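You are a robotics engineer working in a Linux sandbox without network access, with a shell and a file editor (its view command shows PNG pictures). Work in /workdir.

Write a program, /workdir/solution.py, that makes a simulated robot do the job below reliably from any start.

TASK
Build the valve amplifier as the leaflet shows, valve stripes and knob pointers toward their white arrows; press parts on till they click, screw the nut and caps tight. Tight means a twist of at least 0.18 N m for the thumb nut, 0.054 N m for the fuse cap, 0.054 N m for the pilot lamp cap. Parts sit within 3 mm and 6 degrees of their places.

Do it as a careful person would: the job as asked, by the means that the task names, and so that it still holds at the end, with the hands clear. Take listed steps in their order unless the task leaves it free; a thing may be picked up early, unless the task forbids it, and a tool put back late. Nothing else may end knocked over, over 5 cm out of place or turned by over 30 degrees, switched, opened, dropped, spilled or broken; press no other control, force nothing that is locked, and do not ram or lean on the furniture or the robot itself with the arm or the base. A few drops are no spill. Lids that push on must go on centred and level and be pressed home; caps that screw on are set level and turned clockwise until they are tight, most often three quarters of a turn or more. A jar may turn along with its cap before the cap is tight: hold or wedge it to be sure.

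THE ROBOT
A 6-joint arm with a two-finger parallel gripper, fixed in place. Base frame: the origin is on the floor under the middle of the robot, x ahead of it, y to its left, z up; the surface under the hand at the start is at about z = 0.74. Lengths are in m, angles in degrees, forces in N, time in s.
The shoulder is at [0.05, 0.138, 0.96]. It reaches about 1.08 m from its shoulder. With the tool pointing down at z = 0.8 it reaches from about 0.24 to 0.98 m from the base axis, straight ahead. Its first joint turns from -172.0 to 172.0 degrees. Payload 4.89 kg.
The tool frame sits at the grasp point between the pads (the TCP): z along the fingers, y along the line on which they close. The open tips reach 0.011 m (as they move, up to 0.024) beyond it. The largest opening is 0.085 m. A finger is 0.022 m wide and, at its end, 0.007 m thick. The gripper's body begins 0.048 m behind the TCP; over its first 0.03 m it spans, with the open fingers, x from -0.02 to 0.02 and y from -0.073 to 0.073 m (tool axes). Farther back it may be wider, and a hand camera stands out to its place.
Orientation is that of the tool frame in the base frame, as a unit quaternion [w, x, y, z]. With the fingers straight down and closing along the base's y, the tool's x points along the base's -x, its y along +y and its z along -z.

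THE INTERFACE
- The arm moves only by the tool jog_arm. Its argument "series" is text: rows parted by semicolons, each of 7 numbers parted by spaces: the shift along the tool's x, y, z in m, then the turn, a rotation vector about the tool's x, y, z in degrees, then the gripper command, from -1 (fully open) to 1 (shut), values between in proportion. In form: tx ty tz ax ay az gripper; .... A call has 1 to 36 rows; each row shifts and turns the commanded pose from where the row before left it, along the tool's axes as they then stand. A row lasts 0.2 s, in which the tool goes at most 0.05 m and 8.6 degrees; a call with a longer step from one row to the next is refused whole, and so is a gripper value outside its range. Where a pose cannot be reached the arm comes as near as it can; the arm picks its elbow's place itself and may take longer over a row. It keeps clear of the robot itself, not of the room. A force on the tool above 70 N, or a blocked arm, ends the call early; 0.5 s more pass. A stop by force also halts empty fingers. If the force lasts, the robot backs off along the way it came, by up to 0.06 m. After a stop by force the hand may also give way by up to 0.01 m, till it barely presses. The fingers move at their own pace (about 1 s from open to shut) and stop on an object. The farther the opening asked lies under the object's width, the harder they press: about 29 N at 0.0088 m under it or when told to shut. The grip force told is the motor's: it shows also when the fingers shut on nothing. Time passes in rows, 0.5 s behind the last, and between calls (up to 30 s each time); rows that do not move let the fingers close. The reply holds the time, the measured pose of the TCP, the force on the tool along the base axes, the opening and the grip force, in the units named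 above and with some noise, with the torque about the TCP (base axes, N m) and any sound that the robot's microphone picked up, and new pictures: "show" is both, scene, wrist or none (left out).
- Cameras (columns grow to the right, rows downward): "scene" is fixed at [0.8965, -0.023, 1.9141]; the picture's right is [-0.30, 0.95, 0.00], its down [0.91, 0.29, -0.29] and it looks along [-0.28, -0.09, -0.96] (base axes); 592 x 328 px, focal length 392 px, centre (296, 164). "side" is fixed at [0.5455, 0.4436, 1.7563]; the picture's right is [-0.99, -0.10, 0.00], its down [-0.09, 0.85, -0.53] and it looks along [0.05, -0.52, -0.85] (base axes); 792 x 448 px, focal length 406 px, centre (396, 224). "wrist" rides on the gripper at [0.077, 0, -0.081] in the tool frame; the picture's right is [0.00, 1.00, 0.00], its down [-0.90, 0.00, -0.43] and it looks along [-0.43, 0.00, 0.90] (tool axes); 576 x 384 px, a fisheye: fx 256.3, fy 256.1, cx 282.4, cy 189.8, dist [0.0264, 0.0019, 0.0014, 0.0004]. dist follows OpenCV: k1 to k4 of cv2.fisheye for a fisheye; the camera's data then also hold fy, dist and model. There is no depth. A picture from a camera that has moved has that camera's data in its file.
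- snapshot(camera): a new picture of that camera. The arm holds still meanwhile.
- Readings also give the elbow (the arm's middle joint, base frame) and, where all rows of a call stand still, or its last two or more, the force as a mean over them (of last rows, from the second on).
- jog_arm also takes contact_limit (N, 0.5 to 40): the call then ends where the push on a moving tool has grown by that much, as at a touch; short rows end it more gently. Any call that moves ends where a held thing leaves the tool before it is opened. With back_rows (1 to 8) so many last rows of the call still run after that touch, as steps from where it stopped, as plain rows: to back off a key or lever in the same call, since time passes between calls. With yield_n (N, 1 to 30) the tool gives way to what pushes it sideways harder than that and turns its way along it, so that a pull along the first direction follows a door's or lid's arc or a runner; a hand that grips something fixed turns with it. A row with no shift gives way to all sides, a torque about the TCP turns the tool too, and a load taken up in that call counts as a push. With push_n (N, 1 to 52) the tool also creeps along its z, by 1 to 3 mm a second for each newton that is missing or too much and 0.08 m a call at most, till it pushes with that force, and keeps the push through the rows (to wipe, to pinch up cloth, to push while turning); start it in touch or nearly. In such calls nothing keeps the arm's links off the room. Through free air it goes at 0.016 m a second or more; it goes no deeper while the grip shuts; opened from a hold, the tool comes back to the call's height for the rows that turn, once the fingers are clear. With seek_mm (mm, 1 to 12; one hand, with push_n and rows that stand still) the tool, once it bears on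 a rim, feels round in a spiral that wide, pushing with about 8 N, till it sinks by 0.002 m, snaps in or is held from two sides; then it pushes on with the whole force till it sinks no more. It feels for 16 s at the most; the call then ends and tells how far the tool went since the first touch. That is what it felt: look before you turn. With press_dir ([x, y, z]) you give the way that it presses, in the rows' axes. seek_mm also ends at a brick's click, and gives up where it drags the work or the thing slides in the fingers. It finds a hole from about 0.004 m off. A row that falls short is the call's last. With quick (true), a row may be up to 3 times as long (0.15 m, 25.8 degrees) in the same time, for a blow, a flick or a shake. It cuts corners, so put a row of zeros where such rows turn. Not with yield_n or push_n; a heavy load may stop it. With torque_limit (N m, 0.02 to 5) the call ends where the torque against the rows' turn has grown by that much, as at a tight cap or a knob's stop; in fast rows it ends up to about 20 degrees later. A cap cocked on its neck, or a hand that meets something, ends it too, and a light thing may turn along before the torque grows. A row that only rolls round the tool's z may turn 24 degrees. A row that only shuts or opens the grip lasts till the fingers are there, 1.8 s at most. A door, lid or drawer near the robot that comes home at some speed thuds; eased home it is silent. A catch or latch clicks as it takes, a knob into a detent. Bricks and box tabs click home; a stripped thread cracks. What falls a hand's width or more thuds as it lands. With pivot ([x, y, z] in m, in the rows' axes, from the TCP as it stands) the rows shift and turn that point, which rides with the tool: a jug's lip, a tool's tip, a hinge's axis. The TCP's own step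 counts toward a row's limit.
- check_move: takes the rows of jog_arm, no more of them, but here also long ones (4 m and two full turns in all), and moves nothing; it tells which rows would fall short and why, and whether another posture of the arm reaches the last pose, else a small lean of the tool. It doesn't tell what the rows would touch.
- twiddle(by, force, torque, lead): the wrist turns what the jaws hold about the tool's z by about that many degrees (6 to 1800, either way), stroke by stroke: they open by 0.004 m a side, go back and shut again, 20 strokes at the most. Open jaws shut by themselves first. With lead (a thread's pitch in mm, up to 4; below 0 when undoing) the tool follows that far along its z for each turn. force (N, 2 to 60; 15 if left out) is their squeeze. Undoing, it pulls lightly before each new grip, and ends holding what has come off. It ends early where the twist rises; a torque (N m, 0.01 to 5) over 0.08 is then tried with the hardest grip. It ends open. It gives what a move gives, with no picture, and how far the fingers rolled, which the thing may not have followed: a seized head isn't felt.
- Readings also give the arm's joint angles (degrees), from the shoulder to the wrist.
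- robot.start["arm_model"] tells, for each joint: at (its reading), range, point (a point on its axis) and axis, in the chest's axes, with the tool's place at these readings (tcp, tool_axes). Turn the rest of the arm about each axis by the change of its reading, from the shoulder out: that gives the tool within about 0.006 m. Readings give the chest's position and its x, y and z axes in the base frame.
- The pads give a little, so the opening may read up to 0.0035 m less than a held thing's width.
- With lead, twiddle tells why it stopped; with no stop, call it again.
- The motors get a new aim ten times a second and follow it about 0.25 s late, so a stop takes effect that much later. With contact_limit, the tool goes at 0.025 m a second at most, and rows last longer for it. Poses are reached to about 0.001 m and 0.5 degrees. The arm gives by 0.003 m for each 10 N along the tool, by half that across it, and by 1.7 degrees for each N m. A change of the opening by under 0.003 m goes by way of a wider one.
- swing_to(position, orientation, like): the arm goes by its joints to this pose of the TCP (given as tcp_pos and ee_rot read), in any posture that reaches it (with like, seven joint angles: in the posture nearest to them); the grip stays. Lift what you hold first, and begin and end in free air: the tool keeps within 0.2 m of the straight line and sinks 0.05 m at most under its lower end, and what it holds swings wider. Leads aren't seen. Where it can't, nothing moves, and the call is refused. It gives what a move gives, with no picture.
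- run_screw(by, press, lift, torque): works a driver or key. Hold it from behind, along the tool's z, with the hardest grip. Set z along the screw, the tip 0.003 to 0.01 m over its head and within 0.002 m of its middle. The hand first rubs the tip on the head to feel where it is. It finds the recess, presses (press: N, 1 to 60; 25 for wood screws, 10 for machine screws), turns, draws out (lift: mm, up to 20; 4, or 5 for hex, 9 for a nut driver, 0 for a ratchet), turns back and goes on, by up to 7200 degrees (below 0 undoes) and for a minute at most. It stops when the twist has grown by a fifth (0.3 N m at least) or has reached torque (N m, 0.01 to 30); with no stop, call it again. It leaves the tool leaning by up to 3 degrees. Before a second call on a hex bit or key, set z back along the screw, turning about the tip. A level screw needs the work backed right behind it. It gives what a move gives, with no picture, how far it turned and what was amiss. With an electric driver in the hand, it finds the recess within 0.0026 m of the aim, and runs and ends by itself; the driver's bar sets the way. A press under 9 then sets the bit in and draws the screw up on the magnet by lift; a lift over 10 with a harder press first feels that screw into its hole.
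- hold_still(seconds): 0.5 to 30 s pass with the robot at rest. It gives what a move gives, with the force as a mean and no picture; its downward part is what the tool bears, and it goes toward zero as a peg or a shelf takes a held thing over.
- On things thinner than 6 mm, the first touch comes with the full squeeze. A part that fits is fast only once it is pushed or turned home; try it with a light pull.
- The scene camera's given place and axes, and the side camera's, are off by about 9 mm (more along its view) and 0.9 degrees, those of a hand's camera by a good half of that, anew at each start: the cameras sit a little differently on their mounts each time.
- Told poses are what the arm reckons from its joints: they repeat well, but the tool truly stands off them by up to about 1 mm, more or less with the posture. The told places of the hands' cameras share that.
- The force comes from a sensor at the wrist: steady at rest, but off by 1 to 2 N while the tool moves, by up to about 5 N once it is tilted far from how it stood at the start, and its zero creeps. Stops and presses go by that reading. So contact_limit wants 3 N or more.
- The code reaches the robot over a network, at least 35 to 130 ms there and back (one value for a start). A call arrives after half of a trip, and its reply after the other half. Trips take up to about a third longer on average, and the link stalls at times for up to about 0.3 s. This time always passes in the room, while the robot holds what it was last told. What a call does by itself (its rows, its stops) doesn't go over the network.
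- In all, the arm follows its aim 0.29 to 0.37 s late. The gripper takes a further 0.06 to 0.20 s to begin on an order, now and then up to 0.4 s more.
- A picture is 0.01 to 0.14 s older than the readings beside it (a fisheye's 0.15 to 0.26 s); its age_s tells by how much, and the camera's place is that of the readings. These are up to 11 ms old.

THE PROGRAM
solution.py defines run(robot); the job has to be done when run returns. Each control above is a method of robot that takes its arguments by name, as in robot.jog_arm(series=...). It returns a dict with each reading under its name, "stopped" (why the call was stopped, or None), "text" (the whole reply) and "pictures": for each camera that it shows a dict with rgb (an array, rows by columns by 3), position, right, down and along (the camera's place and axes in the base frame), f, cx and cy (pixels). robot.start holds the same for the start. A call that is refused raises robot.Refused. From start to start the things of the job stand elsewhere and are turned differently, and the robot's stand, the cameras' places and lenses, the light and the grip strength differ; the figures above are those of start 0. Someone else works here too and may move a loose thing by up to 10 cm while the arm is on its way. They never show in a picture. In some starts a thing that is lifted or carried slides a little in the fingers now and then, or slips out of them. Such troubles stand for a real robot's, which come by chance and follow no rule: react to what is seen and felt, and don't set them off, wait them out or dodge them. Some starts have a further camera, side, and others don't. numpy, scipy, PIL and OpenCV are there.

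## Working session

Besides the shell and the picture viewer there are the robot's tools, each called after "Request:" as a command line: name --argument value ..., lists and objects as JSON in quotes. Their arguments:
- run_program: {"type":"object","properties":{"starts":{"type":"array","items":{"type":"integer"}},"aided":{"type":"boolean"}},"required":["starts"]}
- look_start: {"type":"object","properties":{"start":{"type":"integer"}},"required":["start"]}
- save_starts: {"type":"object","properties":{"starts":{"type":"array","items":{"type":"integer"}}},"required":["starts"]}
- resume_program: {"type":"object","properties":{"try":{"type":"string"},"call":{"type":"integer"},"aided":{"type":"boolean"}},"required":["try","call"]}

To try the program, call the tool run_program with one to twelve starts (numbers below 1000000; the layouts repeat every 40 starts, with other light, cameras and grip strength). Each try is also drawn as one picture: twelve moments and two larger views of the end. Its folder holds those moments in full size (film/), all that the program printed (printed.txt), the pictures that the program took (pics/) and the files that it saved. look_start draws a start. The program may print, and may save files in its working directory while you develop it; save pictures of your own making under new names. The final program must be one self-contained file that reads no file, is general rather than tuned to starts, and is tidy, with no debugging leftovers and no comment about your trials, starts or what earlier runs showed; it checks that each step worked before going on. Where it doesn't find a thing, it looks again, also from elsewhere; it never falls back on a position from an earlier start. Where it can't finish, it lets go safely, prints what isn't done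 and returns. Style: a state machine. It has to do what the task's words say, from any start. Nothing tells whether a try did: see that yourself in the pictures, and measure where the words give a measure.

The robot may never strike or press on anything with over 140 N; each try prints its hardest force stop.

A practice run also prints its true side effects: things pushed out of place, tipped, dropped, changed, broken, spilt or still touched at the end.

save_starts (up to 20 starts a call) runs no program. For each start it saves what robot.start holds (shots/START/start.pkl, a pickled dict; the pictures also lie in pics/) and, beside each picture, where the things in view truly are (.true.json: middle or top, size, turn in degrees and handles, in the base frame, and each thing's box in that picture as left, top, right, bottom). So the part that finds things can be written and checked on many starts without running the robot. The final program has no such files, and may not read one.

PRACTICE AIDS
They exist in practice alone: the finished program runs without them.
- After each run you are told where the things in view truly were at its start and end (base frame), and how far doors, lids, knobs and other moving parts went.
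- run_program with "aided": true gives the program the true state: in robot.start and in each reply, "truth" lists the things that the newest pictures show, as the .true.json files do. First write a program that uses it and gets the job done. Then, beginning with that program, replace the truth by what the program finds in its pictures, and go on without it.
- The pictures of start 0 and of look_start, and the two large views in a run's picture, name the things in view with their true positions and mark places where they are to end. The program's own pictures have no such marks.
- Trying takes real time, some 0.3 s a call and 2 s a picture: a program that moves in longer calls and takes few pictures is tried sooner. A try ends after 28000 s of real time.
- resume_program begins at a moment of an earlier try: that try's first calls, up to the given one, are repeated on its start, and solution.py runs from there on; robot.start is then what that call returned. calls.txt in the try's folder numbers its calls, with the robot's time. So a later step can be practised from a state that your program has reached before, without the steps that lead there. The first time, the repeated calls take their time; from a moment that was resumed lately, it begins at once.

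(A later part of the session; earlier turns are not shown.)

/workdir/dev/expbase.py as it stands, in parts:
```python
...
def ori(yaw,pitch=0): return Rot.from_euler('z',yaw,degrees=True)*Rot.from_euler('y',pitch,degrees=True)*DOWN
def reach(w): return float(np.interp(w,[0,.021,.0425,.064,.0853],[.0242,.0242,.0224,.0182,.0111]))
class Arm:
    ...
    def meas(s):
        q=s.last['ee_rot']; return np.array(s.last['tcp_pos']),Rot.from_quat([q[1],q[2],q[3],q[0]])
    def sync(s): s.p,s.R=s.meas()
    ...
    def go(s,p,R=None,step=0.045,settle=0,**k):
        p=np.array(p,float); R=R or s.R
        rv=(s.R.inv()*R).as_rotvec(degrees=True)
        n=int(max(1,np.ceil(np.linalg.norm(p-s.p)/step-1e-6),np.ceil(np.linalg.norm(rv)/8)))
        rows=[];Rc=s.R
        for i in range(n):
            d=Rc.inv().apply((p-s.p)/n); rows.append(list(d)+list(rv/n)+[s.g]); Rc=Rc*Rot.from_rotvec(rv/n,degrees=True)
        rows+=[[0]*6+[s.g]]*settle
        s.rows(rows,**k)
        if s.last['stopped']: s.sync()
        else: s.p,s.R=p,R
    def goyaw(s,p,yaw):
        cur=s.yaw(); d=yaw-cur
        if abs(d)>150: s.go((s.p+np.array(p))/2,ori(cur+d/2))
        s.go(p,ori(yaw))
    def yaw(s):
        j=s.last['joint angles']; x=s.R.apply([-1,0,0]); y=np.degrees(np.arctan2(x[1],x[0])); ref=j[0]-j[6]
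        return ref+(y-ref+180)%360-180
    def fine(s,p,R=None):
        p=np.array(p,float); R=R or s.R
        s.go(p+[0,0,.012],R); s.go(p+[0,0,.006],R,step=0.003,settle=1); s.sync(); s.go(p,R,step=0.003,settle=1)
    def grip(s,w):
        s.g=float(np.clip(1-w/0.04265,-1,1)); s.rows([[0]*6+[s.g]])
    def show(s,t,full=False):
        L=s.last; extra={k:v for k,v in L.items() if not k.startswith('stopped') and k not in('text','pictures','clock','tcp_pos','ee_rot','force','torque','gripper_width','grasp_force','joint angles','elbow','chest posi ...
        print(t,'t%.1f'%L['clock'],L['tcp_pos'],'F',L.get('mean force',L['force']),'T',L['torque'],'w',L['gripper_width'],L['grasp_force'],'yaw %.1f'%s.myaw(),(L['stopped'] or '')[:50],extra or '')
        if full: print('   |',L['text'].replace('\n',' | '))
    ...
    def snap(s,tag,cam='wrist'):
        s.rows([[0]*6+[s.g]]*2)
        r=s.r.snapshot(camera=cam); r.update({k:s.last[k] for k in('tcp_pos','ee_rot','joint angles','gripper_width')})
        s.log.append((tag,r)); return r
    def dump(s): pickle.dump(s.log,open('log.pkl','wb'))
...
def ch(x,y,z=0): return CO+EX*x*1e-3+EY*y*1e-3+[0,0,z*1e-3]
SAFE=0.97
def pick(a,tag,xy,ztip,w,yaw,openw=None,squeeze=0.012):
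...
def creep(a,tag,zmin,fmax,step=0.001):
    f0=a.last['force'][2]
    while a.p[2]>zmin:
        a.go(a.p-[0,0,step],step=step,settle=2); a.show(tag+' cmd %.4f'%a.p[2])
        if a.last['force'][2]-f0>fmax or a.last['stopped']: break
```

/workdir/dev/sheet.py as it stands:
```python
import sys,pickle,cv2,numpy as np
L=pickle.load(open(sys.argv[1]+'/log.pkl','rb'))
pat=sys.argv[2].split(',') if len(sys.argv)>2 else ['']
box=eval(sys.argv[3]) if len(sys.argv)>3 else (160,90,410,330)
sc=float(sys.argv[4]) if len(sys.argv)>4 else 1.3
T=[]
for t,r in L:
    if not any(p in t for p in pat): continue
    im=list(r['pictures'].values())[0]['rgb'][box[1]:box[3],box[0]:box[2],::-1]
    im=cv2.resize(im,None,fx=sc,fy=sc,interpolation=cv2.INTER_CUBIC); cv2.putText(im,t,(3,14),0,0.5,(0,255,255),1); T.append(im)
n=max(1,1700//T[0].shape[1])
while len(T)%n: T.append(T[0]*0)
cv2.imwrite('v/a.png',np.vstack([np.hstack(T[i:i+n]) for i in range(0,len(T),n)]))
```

Request:
resume_program --try "010_start0" --call 322

```text
start 0: the program ran to its end; ended at 990 s after 151 calls; force stops 1, the hardest at 70 N; side effects: none; picture: runs/011_start0/film.png
truly, at the start (base frame, m): amplifier chassis middle [0.706, -0.184, 0.793], turned -91.0 degrees; ring transformer middle [0.738, -0.429, 0.755], turned -68.0 degrees; clamping washer middle [0.543, 0.208, 0.773], turned -110.0 degrees; rectifier valve middle [0.565, 0.268, 0.802], turned -90.0 degrees; power valve middle [0.607, 0.184, 0.794], turned -125.0 degrees; power valve middle [0.629, 0.245, 0.794], turned -80.0 degrees; small valve middle [0.563, 0.064, 0.783], turned -135.0 degrees; small valve middle [0.499, 0.087, 0.783], turned -100.0 degrees; valve shield middle [0.541, -0.337, 0.772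], turned 13.0 degrees; valve shield middle [0.694, -0.592, 0.772], turned -158.0 degrees; can capacitor middle [0.758, -0.608, 0.765], turned 66.0 degrees; can capacitor middle [0.837, -0.485, 0.765], turned -8.0 degrees; red knob middle [0.551, -0.537, 0.75], turned 139.0 degrees; cream knob middle [0.885, -0.644, 0.75], turned -81.0 degrees; cream knob middle [0.443, -0.564, 0.75], turned 98.0 degrees; black knob middle [0.631, -0.61, 0.75], turned -25.0 degrees
truly, at the end (base frame, m): amplifier chassis middle [0.706, -0.184, 0.793], turned -91.0 degrees; ring transformer middle [0.766, -0.07, 0.812], turned -68.0 degrees; clamping washer middle [0.765, -0.069, 0.828], turned -45.0 degrees; rectifier valve middle [0.565, 0.268, 0.802], turned -90.0 degrees; power valve middle [0.607, 0.184, 0.794], turned -125.0 degrees; power valve middle [0.629, 0.245, 0.794], turned -80.0 degrees; small valve middle [0.563, 0.064, 0.783], turned -135.0 degrees; small valve middle [0.499, 0.087, 0.783], turned -100.0 degrees; valve shield middle [0.541, -0.337, 0.772], turned 13.0 degrees; valve shield middle [0.694, -0.592, 0.772], turned -158.0 degrees; can capacitor middle [0.758, -0.608, 0.765], turned 66.0 degrees; can capacitor middle [0.703, -0.116, 0.821], turned -7.0 degrees; red knob middle [0.638, -0.128, 0.81], turned -90.0 degrees; cream knob middle [0.885, -0.644, 0.75], turned -81.0 degrees; cream knob middle [0.638, -0.188, 0.81], turned -77.0 degrees; black knob middle [0.631, -0.61, 0.75], turned -25.0 degrees
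5.3 [0.7038, -0.1154, 0.8409] F [3.41, -1.85, 1.22] T [-0.07, -0.35, 0.0] w 0.0296 28.7 yaw 0.2  {'stops so far': '1, the hardest at 70 N'}
cap cmd 0.8384 t966.5 [0.7037, -0.1152, 0.8394] F [3.98, -2.13, 1.29] T [-0.03, -0.3, 0.01] w 0.0296 29.0 yaw 0.2  {'stops so far': '1, the hardest at 70 N'}
cap cmd 0.8374 t967.8 [0.7039, -0.1154, 0.8383] F [3.8, -1.51, 1.13] T [0.02, -0.24, -0.01] w 0.0296 28.7 yaw 0.2  {'stops so far': '1, the hardest at 70 N'}
cap cmd 0.8364 t969.0 [0.7039, -0.1153, 0.8378] F [3.56, -2.52, 1.46] T [0.06, -0.32, -0.02] w 0.0296 28.6 yaw 0.2  {'stops so far': '1, the hardest at 70 N'}
cap cmd 0.8354 t970.2 [0.7041, -0.1154, 0.8362] F [3.57, -2.61, 1.41] T [0.06, -0.22, 0.0] w 0.0296 29.0 yaw 0.2  {'stops so far': '1, the hardest at 70 N'}
cap cmd 0.8344 t971.5 [0.7041, -0.1155, 0.8359] F [2.86, -1.45, 2.05] T [0.05, -0.27, 0.0] w 0.0296 28.7 yaw 0.2  {'stops so far': '1, the hardest at 70 N'}
cap cmd 0.8334 t972.7 [0.7041, -0.1154, 0.8357] F [2.75, -1.88, 3.79] T [-0.01, -0.23, 0.0] w 0.0296 28.5 yaw 0.2  {'stops so far': '1, the hardest at 70 N'}
cap cmd 0.8324 t974.0 [0.7044, -0.1153, 0.8348] F [3.65, -2.38, 4.36] T [0.05, -0.23, -0.01] w 0.0296 29.2 yaw 0.2  {'heard': 'snap', 'stops so far': '1, the hardest at 70 N'}
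cap cmd 0.8314 t975.2 [0.7044, -0.1153, 0.8348] F [2.19, -1.84, 6.11] T [0.02, -0.2, -0.01] w 0.0296 29.0 yaw 0.2  {'stops so far': '1, the hardest at 70 N'}
cap cmd 0.8304 t976.5 [0.7044, -0.1153, 0.8348] F [1.68, -1.84, 8.33] T [0.08, -0.18, -0.01] w 0.0296 28.8 yaw 0.2  {'stops so far': '1, the hardest at 70 N'}
cap cmd 0.8294 t977.7 [0.7044, -0.1153, 0.8348] F [1.29, -1.79, 10.42] T [0.14, -0.15, 0.0] w 0.0296 29.0 yaw 0.2  {'stops so far': '1, the hardest at 70 N'}
cap cmd 0.8284 t978.9 [0.7044, -0.1153, 0.8348] F [0.62, -1.5, 12.71] T [0.09, -0.14, 0.01] w 0.0296 28.7 yaw 0.2  {'stops so far': '1, the hardest at 70 N'}
relax h=-0.0146 t981.2 [0.7044, -0.1153, 0.8348] F [0.55, -1.25, 12.61] T [0.02, -0.15, 0.01] w 0.0296 28.7 yaw 0.2  {'stops so far': '1, the hardest at 70 N'}
pull t982.5 [0.7044, -0.1153, 0.8348] F [0.84, -1.25, 10.61] T [0.06, -0.23, 0.01] w 0.0296 28.6 yaw 0.2  {'stops so far': '1, the hardest at 70 N'}
pull t983.8 [0.7044, -0.1153, 0.8348] F [1.42, -1.38, 8.32] T [0.02, -0.2, 0.01] w 0.0296 28.3 yaw 0.2  {'stops so far': '1, the hardest at 70 N'}
open t985.8 [0.7044, -0.1153, 0.8348] F [-0.84, -0.54, 0.08] T [0.06, -0.13, 0.01] w 0.0428 0.0 yaw 0.2  {'stops so far': '1, the hardest at 70 N'}
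```

```bash
cd /workdir; cut -c1-200 runs/011_start0/printed.txt | sed "s/'stops so far': '1, the hardest at 70 N'//" | head -72; python dev/sheet.py runs/011_start0 '' '(210,130,360,300)' 1.8
```

```text
red down t812.5 [0.551, -0.537, 0.7703] F [-0.9, 0.1, 0.4] T [-0.01, -0.12, 0.0] w 0.0408 0.1 yaw -64.8  
red grip t813.7 [0.551, -0.537, 0.7704] F [-0.91, -0.22, 0.78] T [0.08, -0.09, 0.0] w 0.0218 28.8 yaw -65.3  
red lift t816.0 [0.5509, -0.5369, 0.8009] F [-0.8, 0.1, -0.3] T [0.01, -0.1, -0.02] w 0.0218 28.4 yaw -65.3  
red up t818.5 [0.5504, -0.5367, 0.9701] F [-1.03, 0.16, -0.5] T [-0.06, -0.12, -0.02] w 0.0218 28.3 yaw -65.3  
hover t827.8 [0.6385, -0.1279, 0.8461] F [-0.64, -0.06, 0.05] T [0.01, -0.08, -0.01] w 0.0218 28.9 yaw 65.5  
desc h=0.0140 t829.5 [0.6387, -0.1277, 0.8402] F [-1.0, 1.2, -0.9] T [-0.07, -0.12, -0.02] w 0.0218 28.5 yaw 65.5 stopped in row 6: the force on the tool changed by 
red cmd 0.8392 t830.8 [0.6391, -0.1277, 0.8394] F [-1.76, 2.96, 0.11] T [0.03, -0.06, -0.02] w 0.0218 28.7 yaw 65.5  
red cmd 0.8382 t832.0 [0.639, -0.1275, 0.8386] F [-1.58, 1.36, 0.24] T [0.03, -0.12, -0.01] w 0.0218 28.9 yaw 65.5  
red cmd 0.8372 t833.3 [0.6388, -0.128, 0.8372] F [-1.7, 2.99, 0.76] T [0.03, -0.07, 0.0] w 0.0218 29.0 yaw 65.5  
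red cmd 0.8362 t834.5 [0.6389, -0.1276, 0.8366] F [-0.86, 1.52, 0.59] T [-0.09, -0.04, 0.0] w 0.0218 29.1 yaw 65.5  
red cmd 0.8352 t835.8 [0.6388, -0.1279, 0.8354] F [-1.23, 3.46, 0.95] T [-0.04, -0.04, -0.01] w 0.0218 28.5 yaw 65.5  
red cmd 0.8342 t837.0 [0.6388, -0.1278, 0.8344] F [-1.25, 1.42, 0.24] T [-0.01, -0.1, 0.0] w 0.0218 29.0 yaw 65.5  
red cmd 0.8332 t838.2 [0.6388, -0.1279, 0.8335] F [-1.65, 3.28, 0.64] T [0.0, -0.07, 0.0] w 0.0218 28.4 yaw 65.5  
red cmd 0.8322 t839.5 [0.6388, -0.1276, 0.8324] F [-1.53, 1.2, 0.35] T [-0.01, -0.12, -0.01] w 0.0218 28.5 yaw 65.5  
red cmd 0.8312 t840.7 [0.6387, -0.1278, 0.8316] F [-2.14, 2.74, 1.4] T [0.07, -0.11, 0.0] w 0.0218 28.6 yaw 65.5  
red cmd 0.8302 t842.0 [0.6387, -0.1276, 0.8314] F [-1.57, 1.12, 2.76] T [0.04, -0.15, 0.0] w 0.0218 28.6 yaw 65.5  
red cmd 0.8292 t843.2 [0.6388, -0.1275, 0.8304] F [-2.27, 3.59, 4.04] T [0.07, -0.1, -0.01] w 0.0218 28.3 yaw 65.5  {'heard': 'snap'}
red cmd 0.8282 t844.5 [0.6388, -0.1275, 0.8304] F [-2.41, 3.56, 5.9] T [0.0, -0.04, 0.03] w 0.0218 28.5 yaw 65.6  
red cmd 0.8272 t845.7 [0.6388, -0.1274, 0.8303] F [-2.67, 3.91, 8.29] T [-0.03, -0.04, 0.02] w 0.0218 28.5 yaw 65.5  
red cmd 0.8262 t846.9 [0.6388, -0.1274, 0.8303] F [-3.53, 4.2, 10.3] T [0.01, -0.1, 0.04] w 0.0218 28.6 yaw 65.6  
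red cmd 0.8252 t848.2 [0.6388, -0.1274, 0.8303] F [-4.39, 4.16, 12.22] T [0.04, -0.07, 0.02] w 0.0218 28.4 yaw 65.6  
red cmd 0.8242 t849.4 [0.6388, -0.1274, 0.8302] F [-4.72, 4.59, 14.41] T [0.0, -0.05, -0.03] w 0.0218 28.9 yaw 65.5  
relax h=0.0040 t851.8 [0.6389, -0.1274, 0.8302] F [-4.33, 4.66, 14.55] T [0.01, 0.04, -0.05] w 0.0218 28.5 yaw 65.5  
pull t853.0 [0.6389, -0.1274, 0.8302] F [-4.01, 3.98, 12.63] T [0.1, -0.06, 0.01] w 0.0218 29.1 yaw 65.6  
pull t854.2 [0.6389, -0.1274, 0.8302] F [-3.88, 3.83, 10.32] T [0.02, -0.1, 0.02] w 0.0218 29.1 yaw 65.6  
open t855.7 [0.6388, -0.1273, 0.8301] F [-0.61, -0.08, -0.13] T [0.03, -0.08, -0.01] w 0.0333 0.0 yaw 65.5  
cream down t876.1 [0.4425, -0.5647, 0.7702] F [-1.6, 0.2, -0.6] T [-0.03, -0.21, 0.02] w 0.0411 0.0 yaw -130.1  
cream grip t877.5 [0.4424, -0.5647, 0.7703] F [-1.37, 0.2, -0.5] T [-0.01, -0.17, 0.01] w 0.0221 29.0 yaw -130.1  
cream lift t879.8 [0.4426, -0.5644, 0.8001] F [-1.0, -0.1, -0.5] T [0.03, -0.15, -0.01] w 0.0221 28.7 yaw -130.1  
cream up t882.4 [0.443, -0.5637, 0.97] F [-0.93, -0.13, -0.94] T [-0.02, -0.18, -0.02] w 0.0221 29.1 yaw -130.1  
hover t893.1 [0.6378, -0.1875, 0.8468] F [-0.96, 0.07, 0.03] T [0.03, -0.14, 0.0] w 0.0218 28.5 yaw 41.0  
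desc h=0.0039 t895.8 [0.6379, -0.1873, 0.8301] F [0.3, -0.3, -2.6] T [0.03, -0.04, -0.03] w 0.0218 28.8 yaw 41.0 stopped in row 10: the force on the tool changed b {'heard': 'snap'}
cream cmd 0.8291 t897.1 [0.6379, -0.1874, 0.8301] F [1.16, 3.44, 0.13] T [0.1, -0.1, -0.03] w 0.0218 28.8 yaw 41.0  
cream cmd 0.8281 t898.3 [0.6379, -0.1874, 0.8301] F [-2.4, 2.79, 3.07] T [0.13, -0.07, -0.02] w 0.0218 29.0 yaw 41.0  
cream cmd 0.8271 t899.5 [0.6379, -0.1874, 0.8301] F [-0.35, 3.81, 4.89] T [0.13, -0.12, -0.03] w 0.0218 29.4 yaw 41.0  
cream cmd 0.8261 t900.8 [0.6379, -0.1874, 0.8301] F [-3.72, 3.13, 7.66] T [0.2, -0.06, -0.02] w 0.0218 28.5 yaw 41.0  
cream cmd 0.8251 t902.0 [0.6379, -0.1873, 0.8301] F [-0.04, 1.86, 9.01] T [0.17, 0.0, -0.01] w 0.0218 28.6 yaw 41.0  
cream cmd 0.8241 t903.3 [0.6379, -0.1874, 0.8301] F [-4.2, 4.11, 12.36] T [0.11, 0.0, -0.03] w 0.0218 29.5 yaw 41.0  
cream cmd 0.8231 t904.5 [0.6379, -0.1873, 0.83] F [-1.24, 2.73, 13.75] T [0.09, 0.0, 0.0] w 0.0218 29.0 yaw 41.0  
cream cmd 0.8221 t905.8 [0.6379, -0.1874, 0.83] F [-2.86, 5.7, 16.29] T [0.08, -0.05, -0.02] w 0.0218 28.8 yaw 41.0  
cream cmd 0.8211 t907.0 [0.6379, -0.1874, 0.83] F [-5.8, 3.23, 18.48] T [0.01, -0.07, -0.03] w 0.0218 29.0 yaw 41.0  
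cream cmd 0.8201 t908.2 [0.6378, -0.1874, 0.83] F [-3.12, 3.84, 20.15] T [0.05, 0.01, -0.04] w 0.0218 28.8 yaw 41.0  
cream cmd 0.8191 t909.5 [0.6379, -0.1874, 0.8299] F [-6.33, 3.6, 22.96] T [0.06, 0.02, -0.03] w 0.0218 29.3 yaw 41.0  
cream cmd 0.8181 t910.7 [0.638, -0.1874, 0.8294] F [-3.87, 3.98, 23.52] T [0.1, 0.0, -0.04] w 0.0218 28.6 yaw 41.0  
cream cmd 0.8171 t912.0 [0.6379, -0.1873, 0.8285] F [-6.55, 3.43, 23.39] T [0.09, -0.01, -0.04] w 0.0218 29.0 yaw 41.0  
cream cmd 0.8161 t913.2 [0.6381, -0.1875, 0.8278] F [-4.24, 4.19, 24.6] T [0.11, -0.05, -0.04] w 0.0218 29.0 yaw 41.0  
cream cmd 0.8151 t914.4 [0.6382, -0.1874, 0.827] F [-4.54, 4.39, 25.35] T [0.12, -0.08, -0.03] w 0.0218 28.6 yaw 41.0  
cream cmd 0.8141 t915.7 [0.638, -0.1874, 0.8263] F [-7.27, 3.41, 26.47] T [0.17, -0.04, 0.01] w 0.0218 28.1 yaw 41.0  
relax h=0.0001 t918.0 [0.638, -0.1874, 0.8263] F [-7.14, 2.82, 26.15] T [0.24, 0.09, 0.01] w 0.0218 28.4 yaw 41.0  
pull t919.2 [0.638, -0.1874, 0.8263] F [-3.88, 3.22, 24.68] T [0.25, 0.08, -0.04] w 0.0218 27.9 yaw 41.0  
pull t920.5 [0.638, -0.1874, 0.8262] F [-6.14, 2.53, 23.07] T [0.18, 0.02, -0.02] w 0.0218 28.4 yaw 41.0  
open t922.6 [0.638, -0.1874, 0.8262] F [-1.23, -0.01, -0.3] T [0.0, -0.2, -0.01] w 0.0333 0.0 yaw 41.0  
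cap down t940.2 [0.8367, -0.4847, 0.7939] F [-0.8, -0.2, 0.7] T [0.03, -0.13, -0.01] w 0.0503 0.0 yaw -0.3  
cap grip t941.7 [0.8367, -0.4848, 0.7941] F [-1.1, -0.4, 0.23] T [0.08, -0.15, -0.01] w 0.0296 28.8 yaw -0.5  
cap lift t944.1 [0.837, -0.485, 0.8229] F [-1.4, -0.8, -0.5] T [0.11, -0.19, -0.02] w 0.0296 29.3 yaw -0.3  
cap up t946.1 [0.8354, -0.4834, 0.872] F [-0.49, -0.03, -0.84] T [0.01, -0.07, -0.01] w 0.0296 28.4 yaw -0.3  
hover t956.2 [0.7029, -0.1152, 0.8655] F [-1.65, -0.89, -0.76] T [0.12, -0.23, 0.0] w 0.0296 28.2 yaw 0.2  {}
desc h=-0.0050 t959.1 [0.7032, -0.1154, 0.8453] F [-0.1, -0.3, 1.4] T [-0.01, -0.22, 0.0] w 0.0296 28.9 yaw 0.2  {}
cap cmd 0.8434 t960.3 [0.7034, -0.1155, 0.845] F [-0.04, -0.16, 2.32] T [-0.01, -0.21, 0.0] w 0.0296 28.7 yaw 0.2  {}
cap cmd 0.8424 t961.6 [0.7034, -0.1156, 0.8449] F [1.5, 0.79, 4.83] T [0.01, -0.29, -0.01] w 0.0296 28.5 yaw 0.2  {}
cap cmd 0.8414 t962.8 [0.7039, -0.1156, 0.8417] F [2.72, -1.44, 0.7] T [-0.03, -0.36, 0.02] w 0.0296 28.8 yaw 0.2  {}
cap cmd 0.8404 t964.1 [0.7039, -0.1155, 0.8413] F [3.59, -1.76, 1.33] T [-0.08, -0.34, -0.01] w 0.0296 28.8 yaw 0.2  {}
cap cmd 0.8394 t965.3 [0.7038, -0.1154, 0.8409] F [3.41, -1.85, 1.22] T [-0.07, -0.35, 0.0] w 0.0296 28.7 yaw 0.2  {}
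cap cmd 0.8384 t966.5 [0.7037, -0.1152, 0.8394] F [3.98, -2.13, 1.29] T [-0.03, -0.3, 0.01] w 0.0296 29.0 yaw 0.2  {}
cap cmd 0.8374 t967.8 [0.7039, -0.1154, 0.8383] F [3.8, -1.51, 1.13] T [0.02, -0.24, -0.01] w 0.0296 28.7 yaw 0.2  {}
cap cmd 0.8364 t969.0 [0.7039, -0.1153, 0.8378] F [3.56, -2.52, 1.46] T [0.06, -0.32, -0.02] w 0.0296 28.6 yaw 0.2  {}
cap cmd 0.8354 t970.2 [0.7041, -0.1154, 0.8362] F [3.57, -2.61, 1.41] T [0.06, -0.22, 0.0] w 0.0296 29.0 yaw 0.2  {}
cap cmd 0.8344 t971.5 [0.7041, -0.1155, 0.8359] F [2.86, -1.45, 2.05] T [0.05, -0.27, 0.0] w 0.0296 28.7 yaw 0.2  {}
cap cmd 0.8334 t972.7 [0.7041, -0.1154, 0.8357] F [2.75, -1.88, 3.79] T [-0.01, -0.23, 0.0] w 0.0296 28.5 yaw 0.2  {}
cap cmd 0.8324 t974.0 [0.7044, -0.1153, 0.8348] F [3.65, -2.38, 4.36] T [0.05, -0.23, -0.01] w 0.0296 29.2 yaw 0.2  {'heard': 'snap', }
cap cmd 0.8314 t975.2 [0.7044, -0.1153, 0.8348] F [2.19, -1.84, 6.11] T [0.02, -0.2, -0.01] w 0.0296 29.0 yaw 0.2  {}
cap cmd 0.8304 t976.5 [0.7044, -0.1153, 0.8348] F [1.68, -1.84, 8.33] T [0.08, -0.18, -0.01] w 0.0296 28.8 yaw 0.2  {}
```

View /workdir/v/a.png

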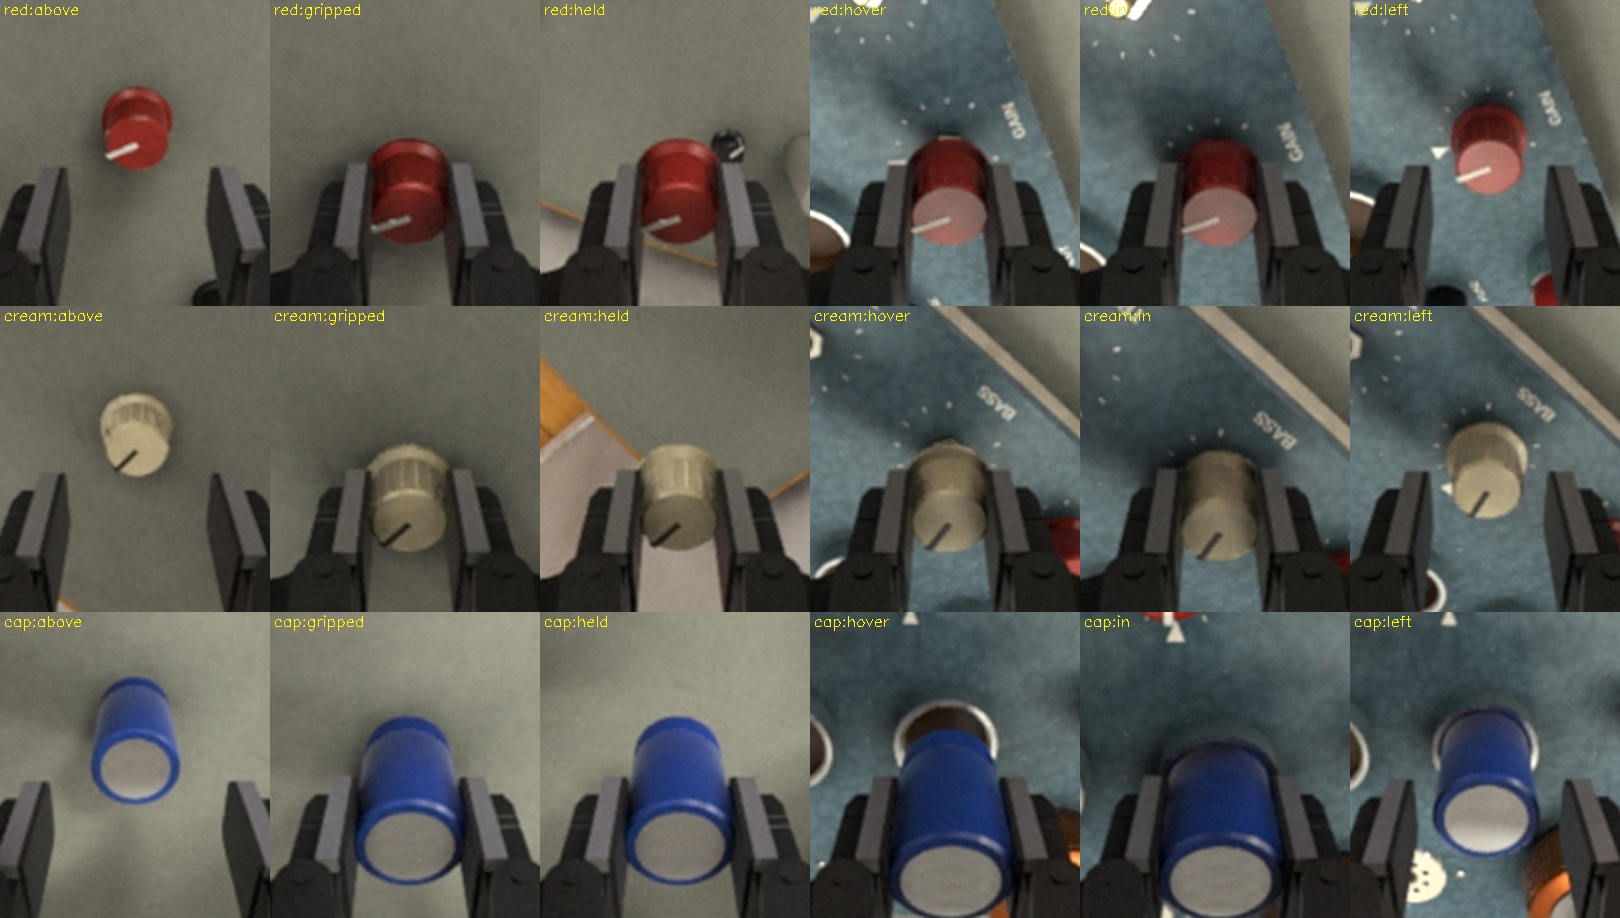

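```bash
cd /workdir; tail -2 runs/011_start0/calls.txt | cut -c1-200; python - <<'EOF'
s=open('dev/expbase.py').read()
s=s.replace("        if s.last['stopped']: s.sync()\n","        if s.last['stopped'] or (not k and np.linalg.norm(s.meas()[0]-p)>0.012): s.sync()\n").replace("'mean force',\"","'mean force','stops so far',\"")
open('dev/expbase.py','w').write(s)
EOF
cat > dev/e5.py <<'EOF'
def run(robot):
    a=Arm(robot); a.R=ori(a.yaw())
    a.grip(0.04); a.sync(); a.go(a.p+[0,0,0.0],ori(a.yaw()))
    def place(tag,P,yaw,off,top,w,fmax=16,depth=0.022):
        a.goyaw([P[0],P[1],SAFE+0.03],yaw); a.fine(P+[0,0,top+0.004+off]); a.snap(tag+':hover'); a.show('hover')
        a.go(P+[0,0,off-0.025],step=0.002,contact_limit=6); a.show('desc h=%.4f'%(a.p[2]-off-P[2]))
        creep(a,tag,a.p[2]-depth,fmax,step=0.0015)
        a.snap(tag+':in')
        a.show('end h=%.4f'%(a.meas()[0][2]-off-P[2]))
        a.grip(w+0.012); a.show('open'); a.go(a.p+[0,0,0.04],step=.01);a.snap(tag+':left'); a.go([P[0],P[1],SAFE+0.03],step=.03)
    pick(a,'rect',(0.5649,0.2679),0.812,0.041,-20,openw=0.061,squeeze=0.02)
    a.go(a.p+[0,0,0.04])
    place('rect',ch(-35,66),-20.74,0.065+reach(.041),0.004,0.041)
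    pick(a,'power',(0.6068,0.1844),0.808,0.030,-20,openw=0.05,squeeze=0.02)
    a.go(a.p+[0,0,0.04])
    place('power',ch(40,66),-20+34.26+5,0.061+reach(.03),0.004,0.03)
    pick(a,'small',(0.4991,0.0874),0.790,0.030,-20,openw=0.05,squeeze=0.02)
    a.go(a.p+[0,0,0.04])
    place('small',ch(56,-2),-20+9.26-10,0.043+reach(.03),0.004,0.03)
    pick(a,'shield',(0.541,-0.337),0.780,0.040,0,openw=0.06,squeeze=0.02)
    a.go(a.p+[0,0,0.04])
    place('shield',ch(56,-2),60,0.040+reach(.04),0.062,0.04)
    a.dump()
EOF
cat dev/expbase.py dev/e5.py > solution.py
```

```text
472 988.1 s snapshot
473 989.8 s jog_arm
```

Request:
resume_program --try "011_start0" --call 473

```text
start 0: the program ran to its end; ended at 1181 s after 150 calls; force stops 1, the hardest at 70 N; side effects: none; picture: runs/012_start0/film.png
truly, at the start (base frame, m): amplifier chassis middle [0.706, -0.184, 0.793], turned -91.0 degrees; ring transformer middle [0.738, -0.429, 0.755], turned -68.0 degrees; clamping washer middle [0.543, 0.208, 0.773], turned -110.0 degrees; rectifier valve middle [0.565, 0.268, 0.802], turned -90.0 degrees; power valve middle [0.607, 0.184, 0.794], turned -125.0 degrees; power valve middle [0.629, 0.245, 0.794], turned -80.0 degrees; small valve middle [0.563, 0.064, 0.783], turned -135.0 degrees; small valve middle [0.499, 0.087, 0.783], turned -100.0 degrees; valve shield middle [0.541, -0.337, 0.772], turned 13.0 degrees; valve shield middle [0.694, -0.592, 0.772], turned -158.0 degrees; can capacitor middle [0.758, -0.608, 0.765], turned 66.0 degrees; can capacitor middle [0.837, -0.485, 0.765], turned -8.0 degrees; red knob middle [0.551, -0.537, 0.75], turned 139.0 degrees; cream knob middle [0.885, -0.644, 0.75], turned -81.0 degrees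; cream knob middle [0.443, -0.564, 0.75], turned 98.0 degrees; black knob middle [0.631, -0.61, 0.75], turned -25.0 degrees
truly, at the end (base frame, m): amplifier chassis middle [0.706, -0.184, 0.793], turned -91.0 degrees; ring transformer middle [0.766, -0.07, 0.812], turned -68.0 degrees; clamping washer middle [0.765, -0.069, 0.828], turned -45.0 degrees; rectifier valve middle [0.772, -0.15, 0.84], turned -91.0 degrees; power valve middle [0.771, -0.225, 0.832], turned -86.0 degrees; power valve middle [0.629, 0.245, 0.794], turned -80.0 degrees; small valve middle [0.563, 0.064, 0.783], turned -135.0 degrees; small valve middle [0.703, -0.24, 0.822], turned -96.0 degrees; valve shield middle [0.703, -0.24, 0.829], turned 74.0 degrees; valve shield middle [0.694, -0.592, 0.772], turned -158.0 degrees; can capacitor middle [0.758, -0.608, 0.765], turned 66.0 degrees; can capacitor middle [0.702, -0.116, 0.821], turned -7.0 degrees; red knob middle [0.638, -0.128, 0.81], turned -90.0 degrees; cream knob middle [0.885, -0.644, 0.75], turned -81.0 degrees; cream knob middle [0.637, -0.188, 0.81], turned -89.0 degrees; black knob middle [0.631, -0.61, 0.75], turned -25.0 degrees
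[0.7024, -0.2393, 0.8462] F [-2.76, 0.58, 6.64] T [0.0, -0.22, 0.02] w 0.0275 28.4 yaw -20.9  
small cmd 0.8419 t1121.5 [0.7024, -0.2395, 0.8462] F [-3.74, 0.18, 8.86] T [0.01, -0.26, 0.02] w 0.0275 29.0 yaw -20.9  
small cmd 0.8404 t1122.7 [0.7023, -0.2394, 0.8461] F [-4.73, 0.94, 12.57] T [0.0, -0.25, 0.01] w 0.0275 28.6 yaw -20.9  
small cmd 0.8389 t1124.0 [0.7025, -0.2394, 0.8461] F [-7.4, 1.28, 15.68] T [-0.02, -0.15, 0.01] w 0.0275 29.2 yaw -20.9  
small cmd 0.8374 t1125.2 [0.7023, -0.2394, 0.8461] F [-5.66, 1.92, 17.43] T [-0.03, -0.16, 0.01] w 0.0275 28.6 yaw -20.9  
end h=-0.0163 t1126.3 [0.7023, -0.2394, 0.8461] F [-5.49, 1.96, 17.5] T [-0.04, -0.13, 0.01] w 0.0275 28.9 yaw -20.8  
open t1128.4 [0.7022, -0.2393, 0.8462] F [-1.14, -0.46, 0.42] T [0.04, -0.16, 0.01] w 0.0415 0.1 yaw -20.8  
shield down t1144.1 [0.5418, -0.3373, 0.8031] F [-1.1, -0.3, 0.6] T [0.04, -0.16, 0.03] w 0.0595 0.1 yaw 0.2  
shield grip t1145.9 [0.5418, -0.3373, 0.8032] F [-1.0, -0.11, 0.82] T [0.01, -0.15, 0.02] w 0.0388 28.5 yaw 0.2  
shield lift t1148.3 [0.5415, -0.3371, 0.8329] F [-1.1, -0.5, -0.4] T [0.06, -0.17, 0.0] w 0.0388 28.8 yaw 0.2  
shield up t1150.8 [0.5414, -0.3365, 0.9698] F [-0.81, 0.22, -0.31] T [-0.04, -0.1, -0.02] w 0.0388 28.9 yaw 0.2  
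hover t1158.5 [0.7029, -0.2394, 0.9253] F [-1.36, -0.56, 0.21] T [0.09, -0.24, 0.02] w 0.0388 28.5 yaw 60.0  
desc h=0.0006 t1166.1 [0.7027, -0.2392, 0.8592] F [-1.1, -0.5, 0.0] T [0.04, 0.01, -0.01] w 0.0388 29.0 yaw 60.0 stopped in row 35: the force on the tool changed b {'heard': 'snap'}
shield cmd 0.8577 t1167.3 [0.7027, -0.2392, 0.8592] F [-0.02, -0.63, 2.63] T [0.24, 0.26, -0.02] w 0.0388 28.8 yaw 60.4  
shield cmd 0.8562 t1168.6 [0.7027, -0.2392, 0.8592] F [-0.65, -0.64, 6.78] T [0.3, 0.22, -0.02] w 0.0388 29.0 yaw 60.4  
shield cmd 0.8547 t1169.8 [0.7027, -0.2391, 0.8592] F [-1.13, -0.45, 8.9] T [0.28, 0.19, -0.02] w 0.0388 28.7 yaw 60.4  
shield cmd 0.8532 t1171.1 [0.7026, -0.2391, 0.8591] F [-2.2, 0.33, 12.65] T [0.22, 0.2, -0.02] w 0.0388 29.3 yaw 60.4  
shield cmd 0.8517 t1172.4 [0.7026, -0.2391, 0.8591] F [-2.69, 0.83, 15.03] T [0.15, 0.22, -0.02] w 0.0388 28.6 yaw 60.4  
shield cmd 0.8502 t1173.8 [0.7026, -0.2391, 0.859] F [-3.7, 1.41, 19.0] T [0.22, 0.21, -0.02] w 0.0388 29.1 yaw 60.4  
end h=0.0004 t1174.9 [0.7026, -0.2391, 0.859] F [-3.72, 1.32, 19.24] T [0.24, 0.22, -0.03] w 0.0388 28.8 yaw 60.4  
open t1176.6 [0.7026, -0.2391, 0.859] F [-0.98, -1.13, 0.27] T [0.15, -0.21, 0.02] w 0.052 0.0 yaw 60.4
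```

```bash
cd /workdir; cut -c1-150 runs/012_start0/printed.txt | sed "s/T \[[^]]*\] //" | head -56; python dev/sheet.py runs/012_start0 '' '(190,110,380,384)' 1.45
```

```text
rect down t1006.6 [0.5655, 0.2676, 0.8345] F [-1.3, -0.3, 0.3] w 0.0609 0.0 yaw -19.9  
rect grip t1008.0 [0.5655, 0.2677, 0.8347] F [-1.51, -0.33, 0.37] w 0.0408 28.6 yaw -19.9  
rect lift t1010.4 [0.565, 0.2676, 0.8647] F [-1.4, -0.2, -1.1] w 0.0408 28.7 yaw -19.9  
rect up t1012.7 [0.5653, 0.2678, 0.9707] F [-0.94, 0.09, -0.83] w 0.0408 29.0 yaw -19.9  
hover t1023.1 [0.7733, -0.1499, 0.8917] F [-0.94, 0.25, -0.4] w 0.0408 28.8 yaw -20.9  
desc h=-0.0105 t1026.2 [0.7727, -0.1497, 0.873] F [0.2, -0.3, -2.5] w 0.0408 29.1 yaw -20.9 stopped in row 13: the force on the
rect cmd 0.8715 t1027.5 [0.7728, -0.1497, 0.873] F [-4.59, -0.43, 1.81] w 0.0408 28.3 yaw -20.9  
rect cmd 0.8700 t1028.7 [0.7727, -0.1497, 0.873] F [-1.96, 0.2, 3.38] w 0.0408 29.1 yaw -20.9  
rect cmd 0.8685 t1029.9 [0.7727, -0.1497, 0.873] F [-2.61, 0.71, 7.26] w 0.0408 29.1 yaw -20.9  
rect cmd 0.8670 t1031.2 [0.7727, -0.1497, 0.873] F [-3.0, 1.19, 9.11] w 0.0408 28.5 yaw -20.9  
rect cmd 0.8655 t1032.4 [0.7727, -0.1497, 0.873] F [-4.09, 1.61, 12.71] w 0.0408 28.5 yaw -20.9  
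rect cmd 0.8640 t1033.7 [0.7727, -0.1497, 0.873] F [-4.58, 1.7, 14.95] w 0.0408 29.3 yaw -20.9  
end h=-0.0106 t1034.7 [0.7727, -0.1497, 0.8729] F [-4.65, 1.65, 15.01] w 0.0408 28.6 yaw -20.9  
open t1036.8 [0.7727, -0.1497, 0.873] F [-1.26, 0.34, -0.16] w 0.053 0.1 yaw -20.9  
power down t1053.1 [0.6069, 0.1846, 0.8315] F [-1.4, -0.1, -0.2] w 0.05 0.0 yaw -19.9  
power grip t1054.8 [0.6069, 0.1846, 0.8316] F [-1.3, -0.13, 0.27] w 0.0292 29.1 yaw -19.9  
power lift t1057.1 [0.6066, 0.1845, 0.8618] F [-1.3, -0.2, -0.5] w 0.0292 28.7 yaw -19.9  
power up t1059.4 [0.6062, 0.1845, 0.9702] F [-0.74, -0.62, -0.48] w 0.0292 28.6 yaw -19.9  
hover t1067.9 [0.7721, -0.2246, 0.888] F [-1.56, 0.03, -0.23] w 0.0292 29.5 yaw 19.1  
desc h=-0.0107 t1071.0 [0.7711, -0.2242, 0.8697] F [-1.5, -0.1, -1.7] w 0.0292 29.0 yaw 19.2 stopped in row 12: the force on the 
power cmd 0.8682 t1072.2 [0.7712, -0.2243, 0.8697] F [-3.3, 2.46, 1.51] w 0.0292 29.1 yaw 19.2  
power cmd 0.8667 t1073.5 [0.7712, -0.2242, 0.8697] F [-2.7, 0.64, 3.29] w 0.0292 28.6 yaw 19.2  
power cmd 0.8652 t1074.7 [0.7712, -0.2242, 0.8697] F [-3.45, 0.81, 6.87] w 0.0292 28.8 yaw 19.2  
power cmd 0.8637 t1075.9 [0.7712, -0.2242, 0.8697] F [-3.85, 0.69, 8.94] w 0.0292 28.9 yaw 19.2  
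power cmd 0.8622 t1077.2 [0.7712, -0.2242, 0.8697] F [-4.48, 0.99, 12.64] w 0.0292 28.4 yaw 19.2  
power cmd 0.8607 t1078.4 [0.7712, -0.2242, 0.8697] F [-4.97, 1.44, 14.81] w 0.0292 28.8 yaw 19.3  
end h=-0.0107 t1079.5 [0.7712, -0.2242, 0.8697] F [-5.16, 1.43, 14.85] w 0.0292 28.7 yaw 19.3  
open t1081.2 [0.7711, -0.2242, 0.8697] F [-1.79, -0.58, 0.05] w 0.0422 0.1 yaw 19.3  
small down t1097.9 [0.4988, 0.0878, 0.8131] F [-0.7, -0.7, -0.2] w 0.05 0.0 yaw -19.9  
small grip t1099.4 [0.4988, 0.0878, 0.8133] F [-0.84, -0.45, 0.18] w 0.0279 29.0 yaw -19.9  
small lift t1101.7 [0.4986, 0.0879, 0.8431] F [-0.9, -0.5, -0.6] w 0.0279 29.0 yaw -19.9  
small up t1104.0 [0.4989, 0.0878, 0.9696] F [-1.46, 0.62, -0.88] w 0.0279 29.5 yaw -19.9  
hover t1114.0 [0.703, -0.2391, 0.8702] F [-1.52, -0.08, -0.52] w 0.0279 28.6 yaw -20.9  
desc h=-0.0160 t1117.7 [0.7025, -0.2392, 0.8464] F [-1.7, -0.4, -0.3] w 0.0275 28.8 yaw -20.9 stopped in row 15: the force on the
small cmd 0.8449 t1118.9 [0.7025, -0.2392, 0.8463] F [-1.82, -0.1, 2.41] w 0.0275 27.9 yaw -20.9  
small cmd 0.8434 t1120.2 [0.7024, -0.2393, 0.8462] F [-2.76, 0.58, 6.64] w 0.0275 28.4 yaw -20.9  
small cmd 0.8419 t1121.5 [0.7024, -0.2395, 0.8462] F [-3.74, 0.18, 8.86] w 0.0275 29.0 yaw -20.9  
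small cmd 0.8404 t1122.7 [0.7023, -0.2394, 0.8461] F [-4.73, 0.94, 12.57] w 0.0275 28.6 yaw -20.9  
small cmd 0.8389 t1124.0 [0.7025, -0.2394, 0.8461] F [-7.4, 1.28, 15.68] w 0.0275 29.2 yaw -20.9  
small cmd 0.8374 t1125.2 [0.7023, -0.2394, 0.8461] F [-5.66, 1.92, 17.43] w 0.0275 28.6 yaw -20.9  
end h=-0.0163 t1126.3 [0.7023, -0.2394, 0.8461] F [-5.49, 1.96, 17.5] w 0.0275 28.9 yaw -20.8  
open t1128.4 [0.7022, -0.2393, 0.8462] F [-1.14, -0.46, 0.42] w 0.0415 0.1 yaw -20.8  
shield down t1144.1 [0.5418, -0.3373, 0.8031] F [-1.1, -0.3, 0.6] w 0.0595 0.1 yaw 0.2  
shield grip t1145.9 [0.5418, -0.3373, 0.8032] F [-1.0, -0.11, 0.82] w 0.0388 28.5 yaw 0.2  
shield lift t1148.3 [0.5415, -0.3371, 0.8329] F [-1.1, -0.5, -0.4] w 0.0388 28.8 yaw 0.2  
shield up t1150.8 [0.5414, -0.3365, 0.9698] F [-0.81, 0.22, -0.31] w 0.0388 28.9 yaw 0.2  
hover t1158.5 [0.7029, -0.2394, 0.9253] F [-1.36, -0.56, 0.21] w 0.0388 28.5 yaw 60.0  
desc h=0.0006 t1166.1 [0.7027, -0.2392, 0.8592] F [-1.1, -0.5, 0.0] w 0.0388 29.0 yaw 60.0 stopped in row 35: the force on the t
shield cmd 0.8577 t1167.3 [0.7027, -0.2392, 0.8592] F [-0.02, -0.63, 2.63] w 0.0388 28.8 yaw 60.4  
shield cmd 0.8562 t1168.6 [0.7027, -0.2392, 0.8592] F [-0.65, -0.64, 6.78] w 0.0388 29.0 yaw 60.4  
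shield cmd 0.8547 t1169.8 [0.7027, -0.2391, 0.8592] F [-1.13, -0.45, 8.9] w 0.0388 28.7 yaw 60.4  
shield cmd 0.8532 t1171.1 [0.7026, -0.2391, 0.8591] F [-2.2, 0.33, 12.65] w 0.0388 29.3 yaw 60.4  
shield cmd 0.8517 t1172.4 [0.7026, -0.2391, 0.8591] F [-2.69, 0.83, 15.03] w 0.0388 28.6 yaw 60.4  
shield cmd 0.8502 t1173.8 [0.7026, -0.2391, 0.859] F [-3.7, 1.41, 19.0] w 0.0388 29.1 yaw 60.4  
end h=0.0004 t1174.9 [0.7026, -0.2391, 0.859] F [-3.72, 1.32, 19.24] w 0.0388 28.8 yaw 60.4  
open t1176.6 [0.7026, -0.2391, 0.859] F [-0.98, -1.13, 0.27] w 0.052 0.0 yaw 60.4  
```

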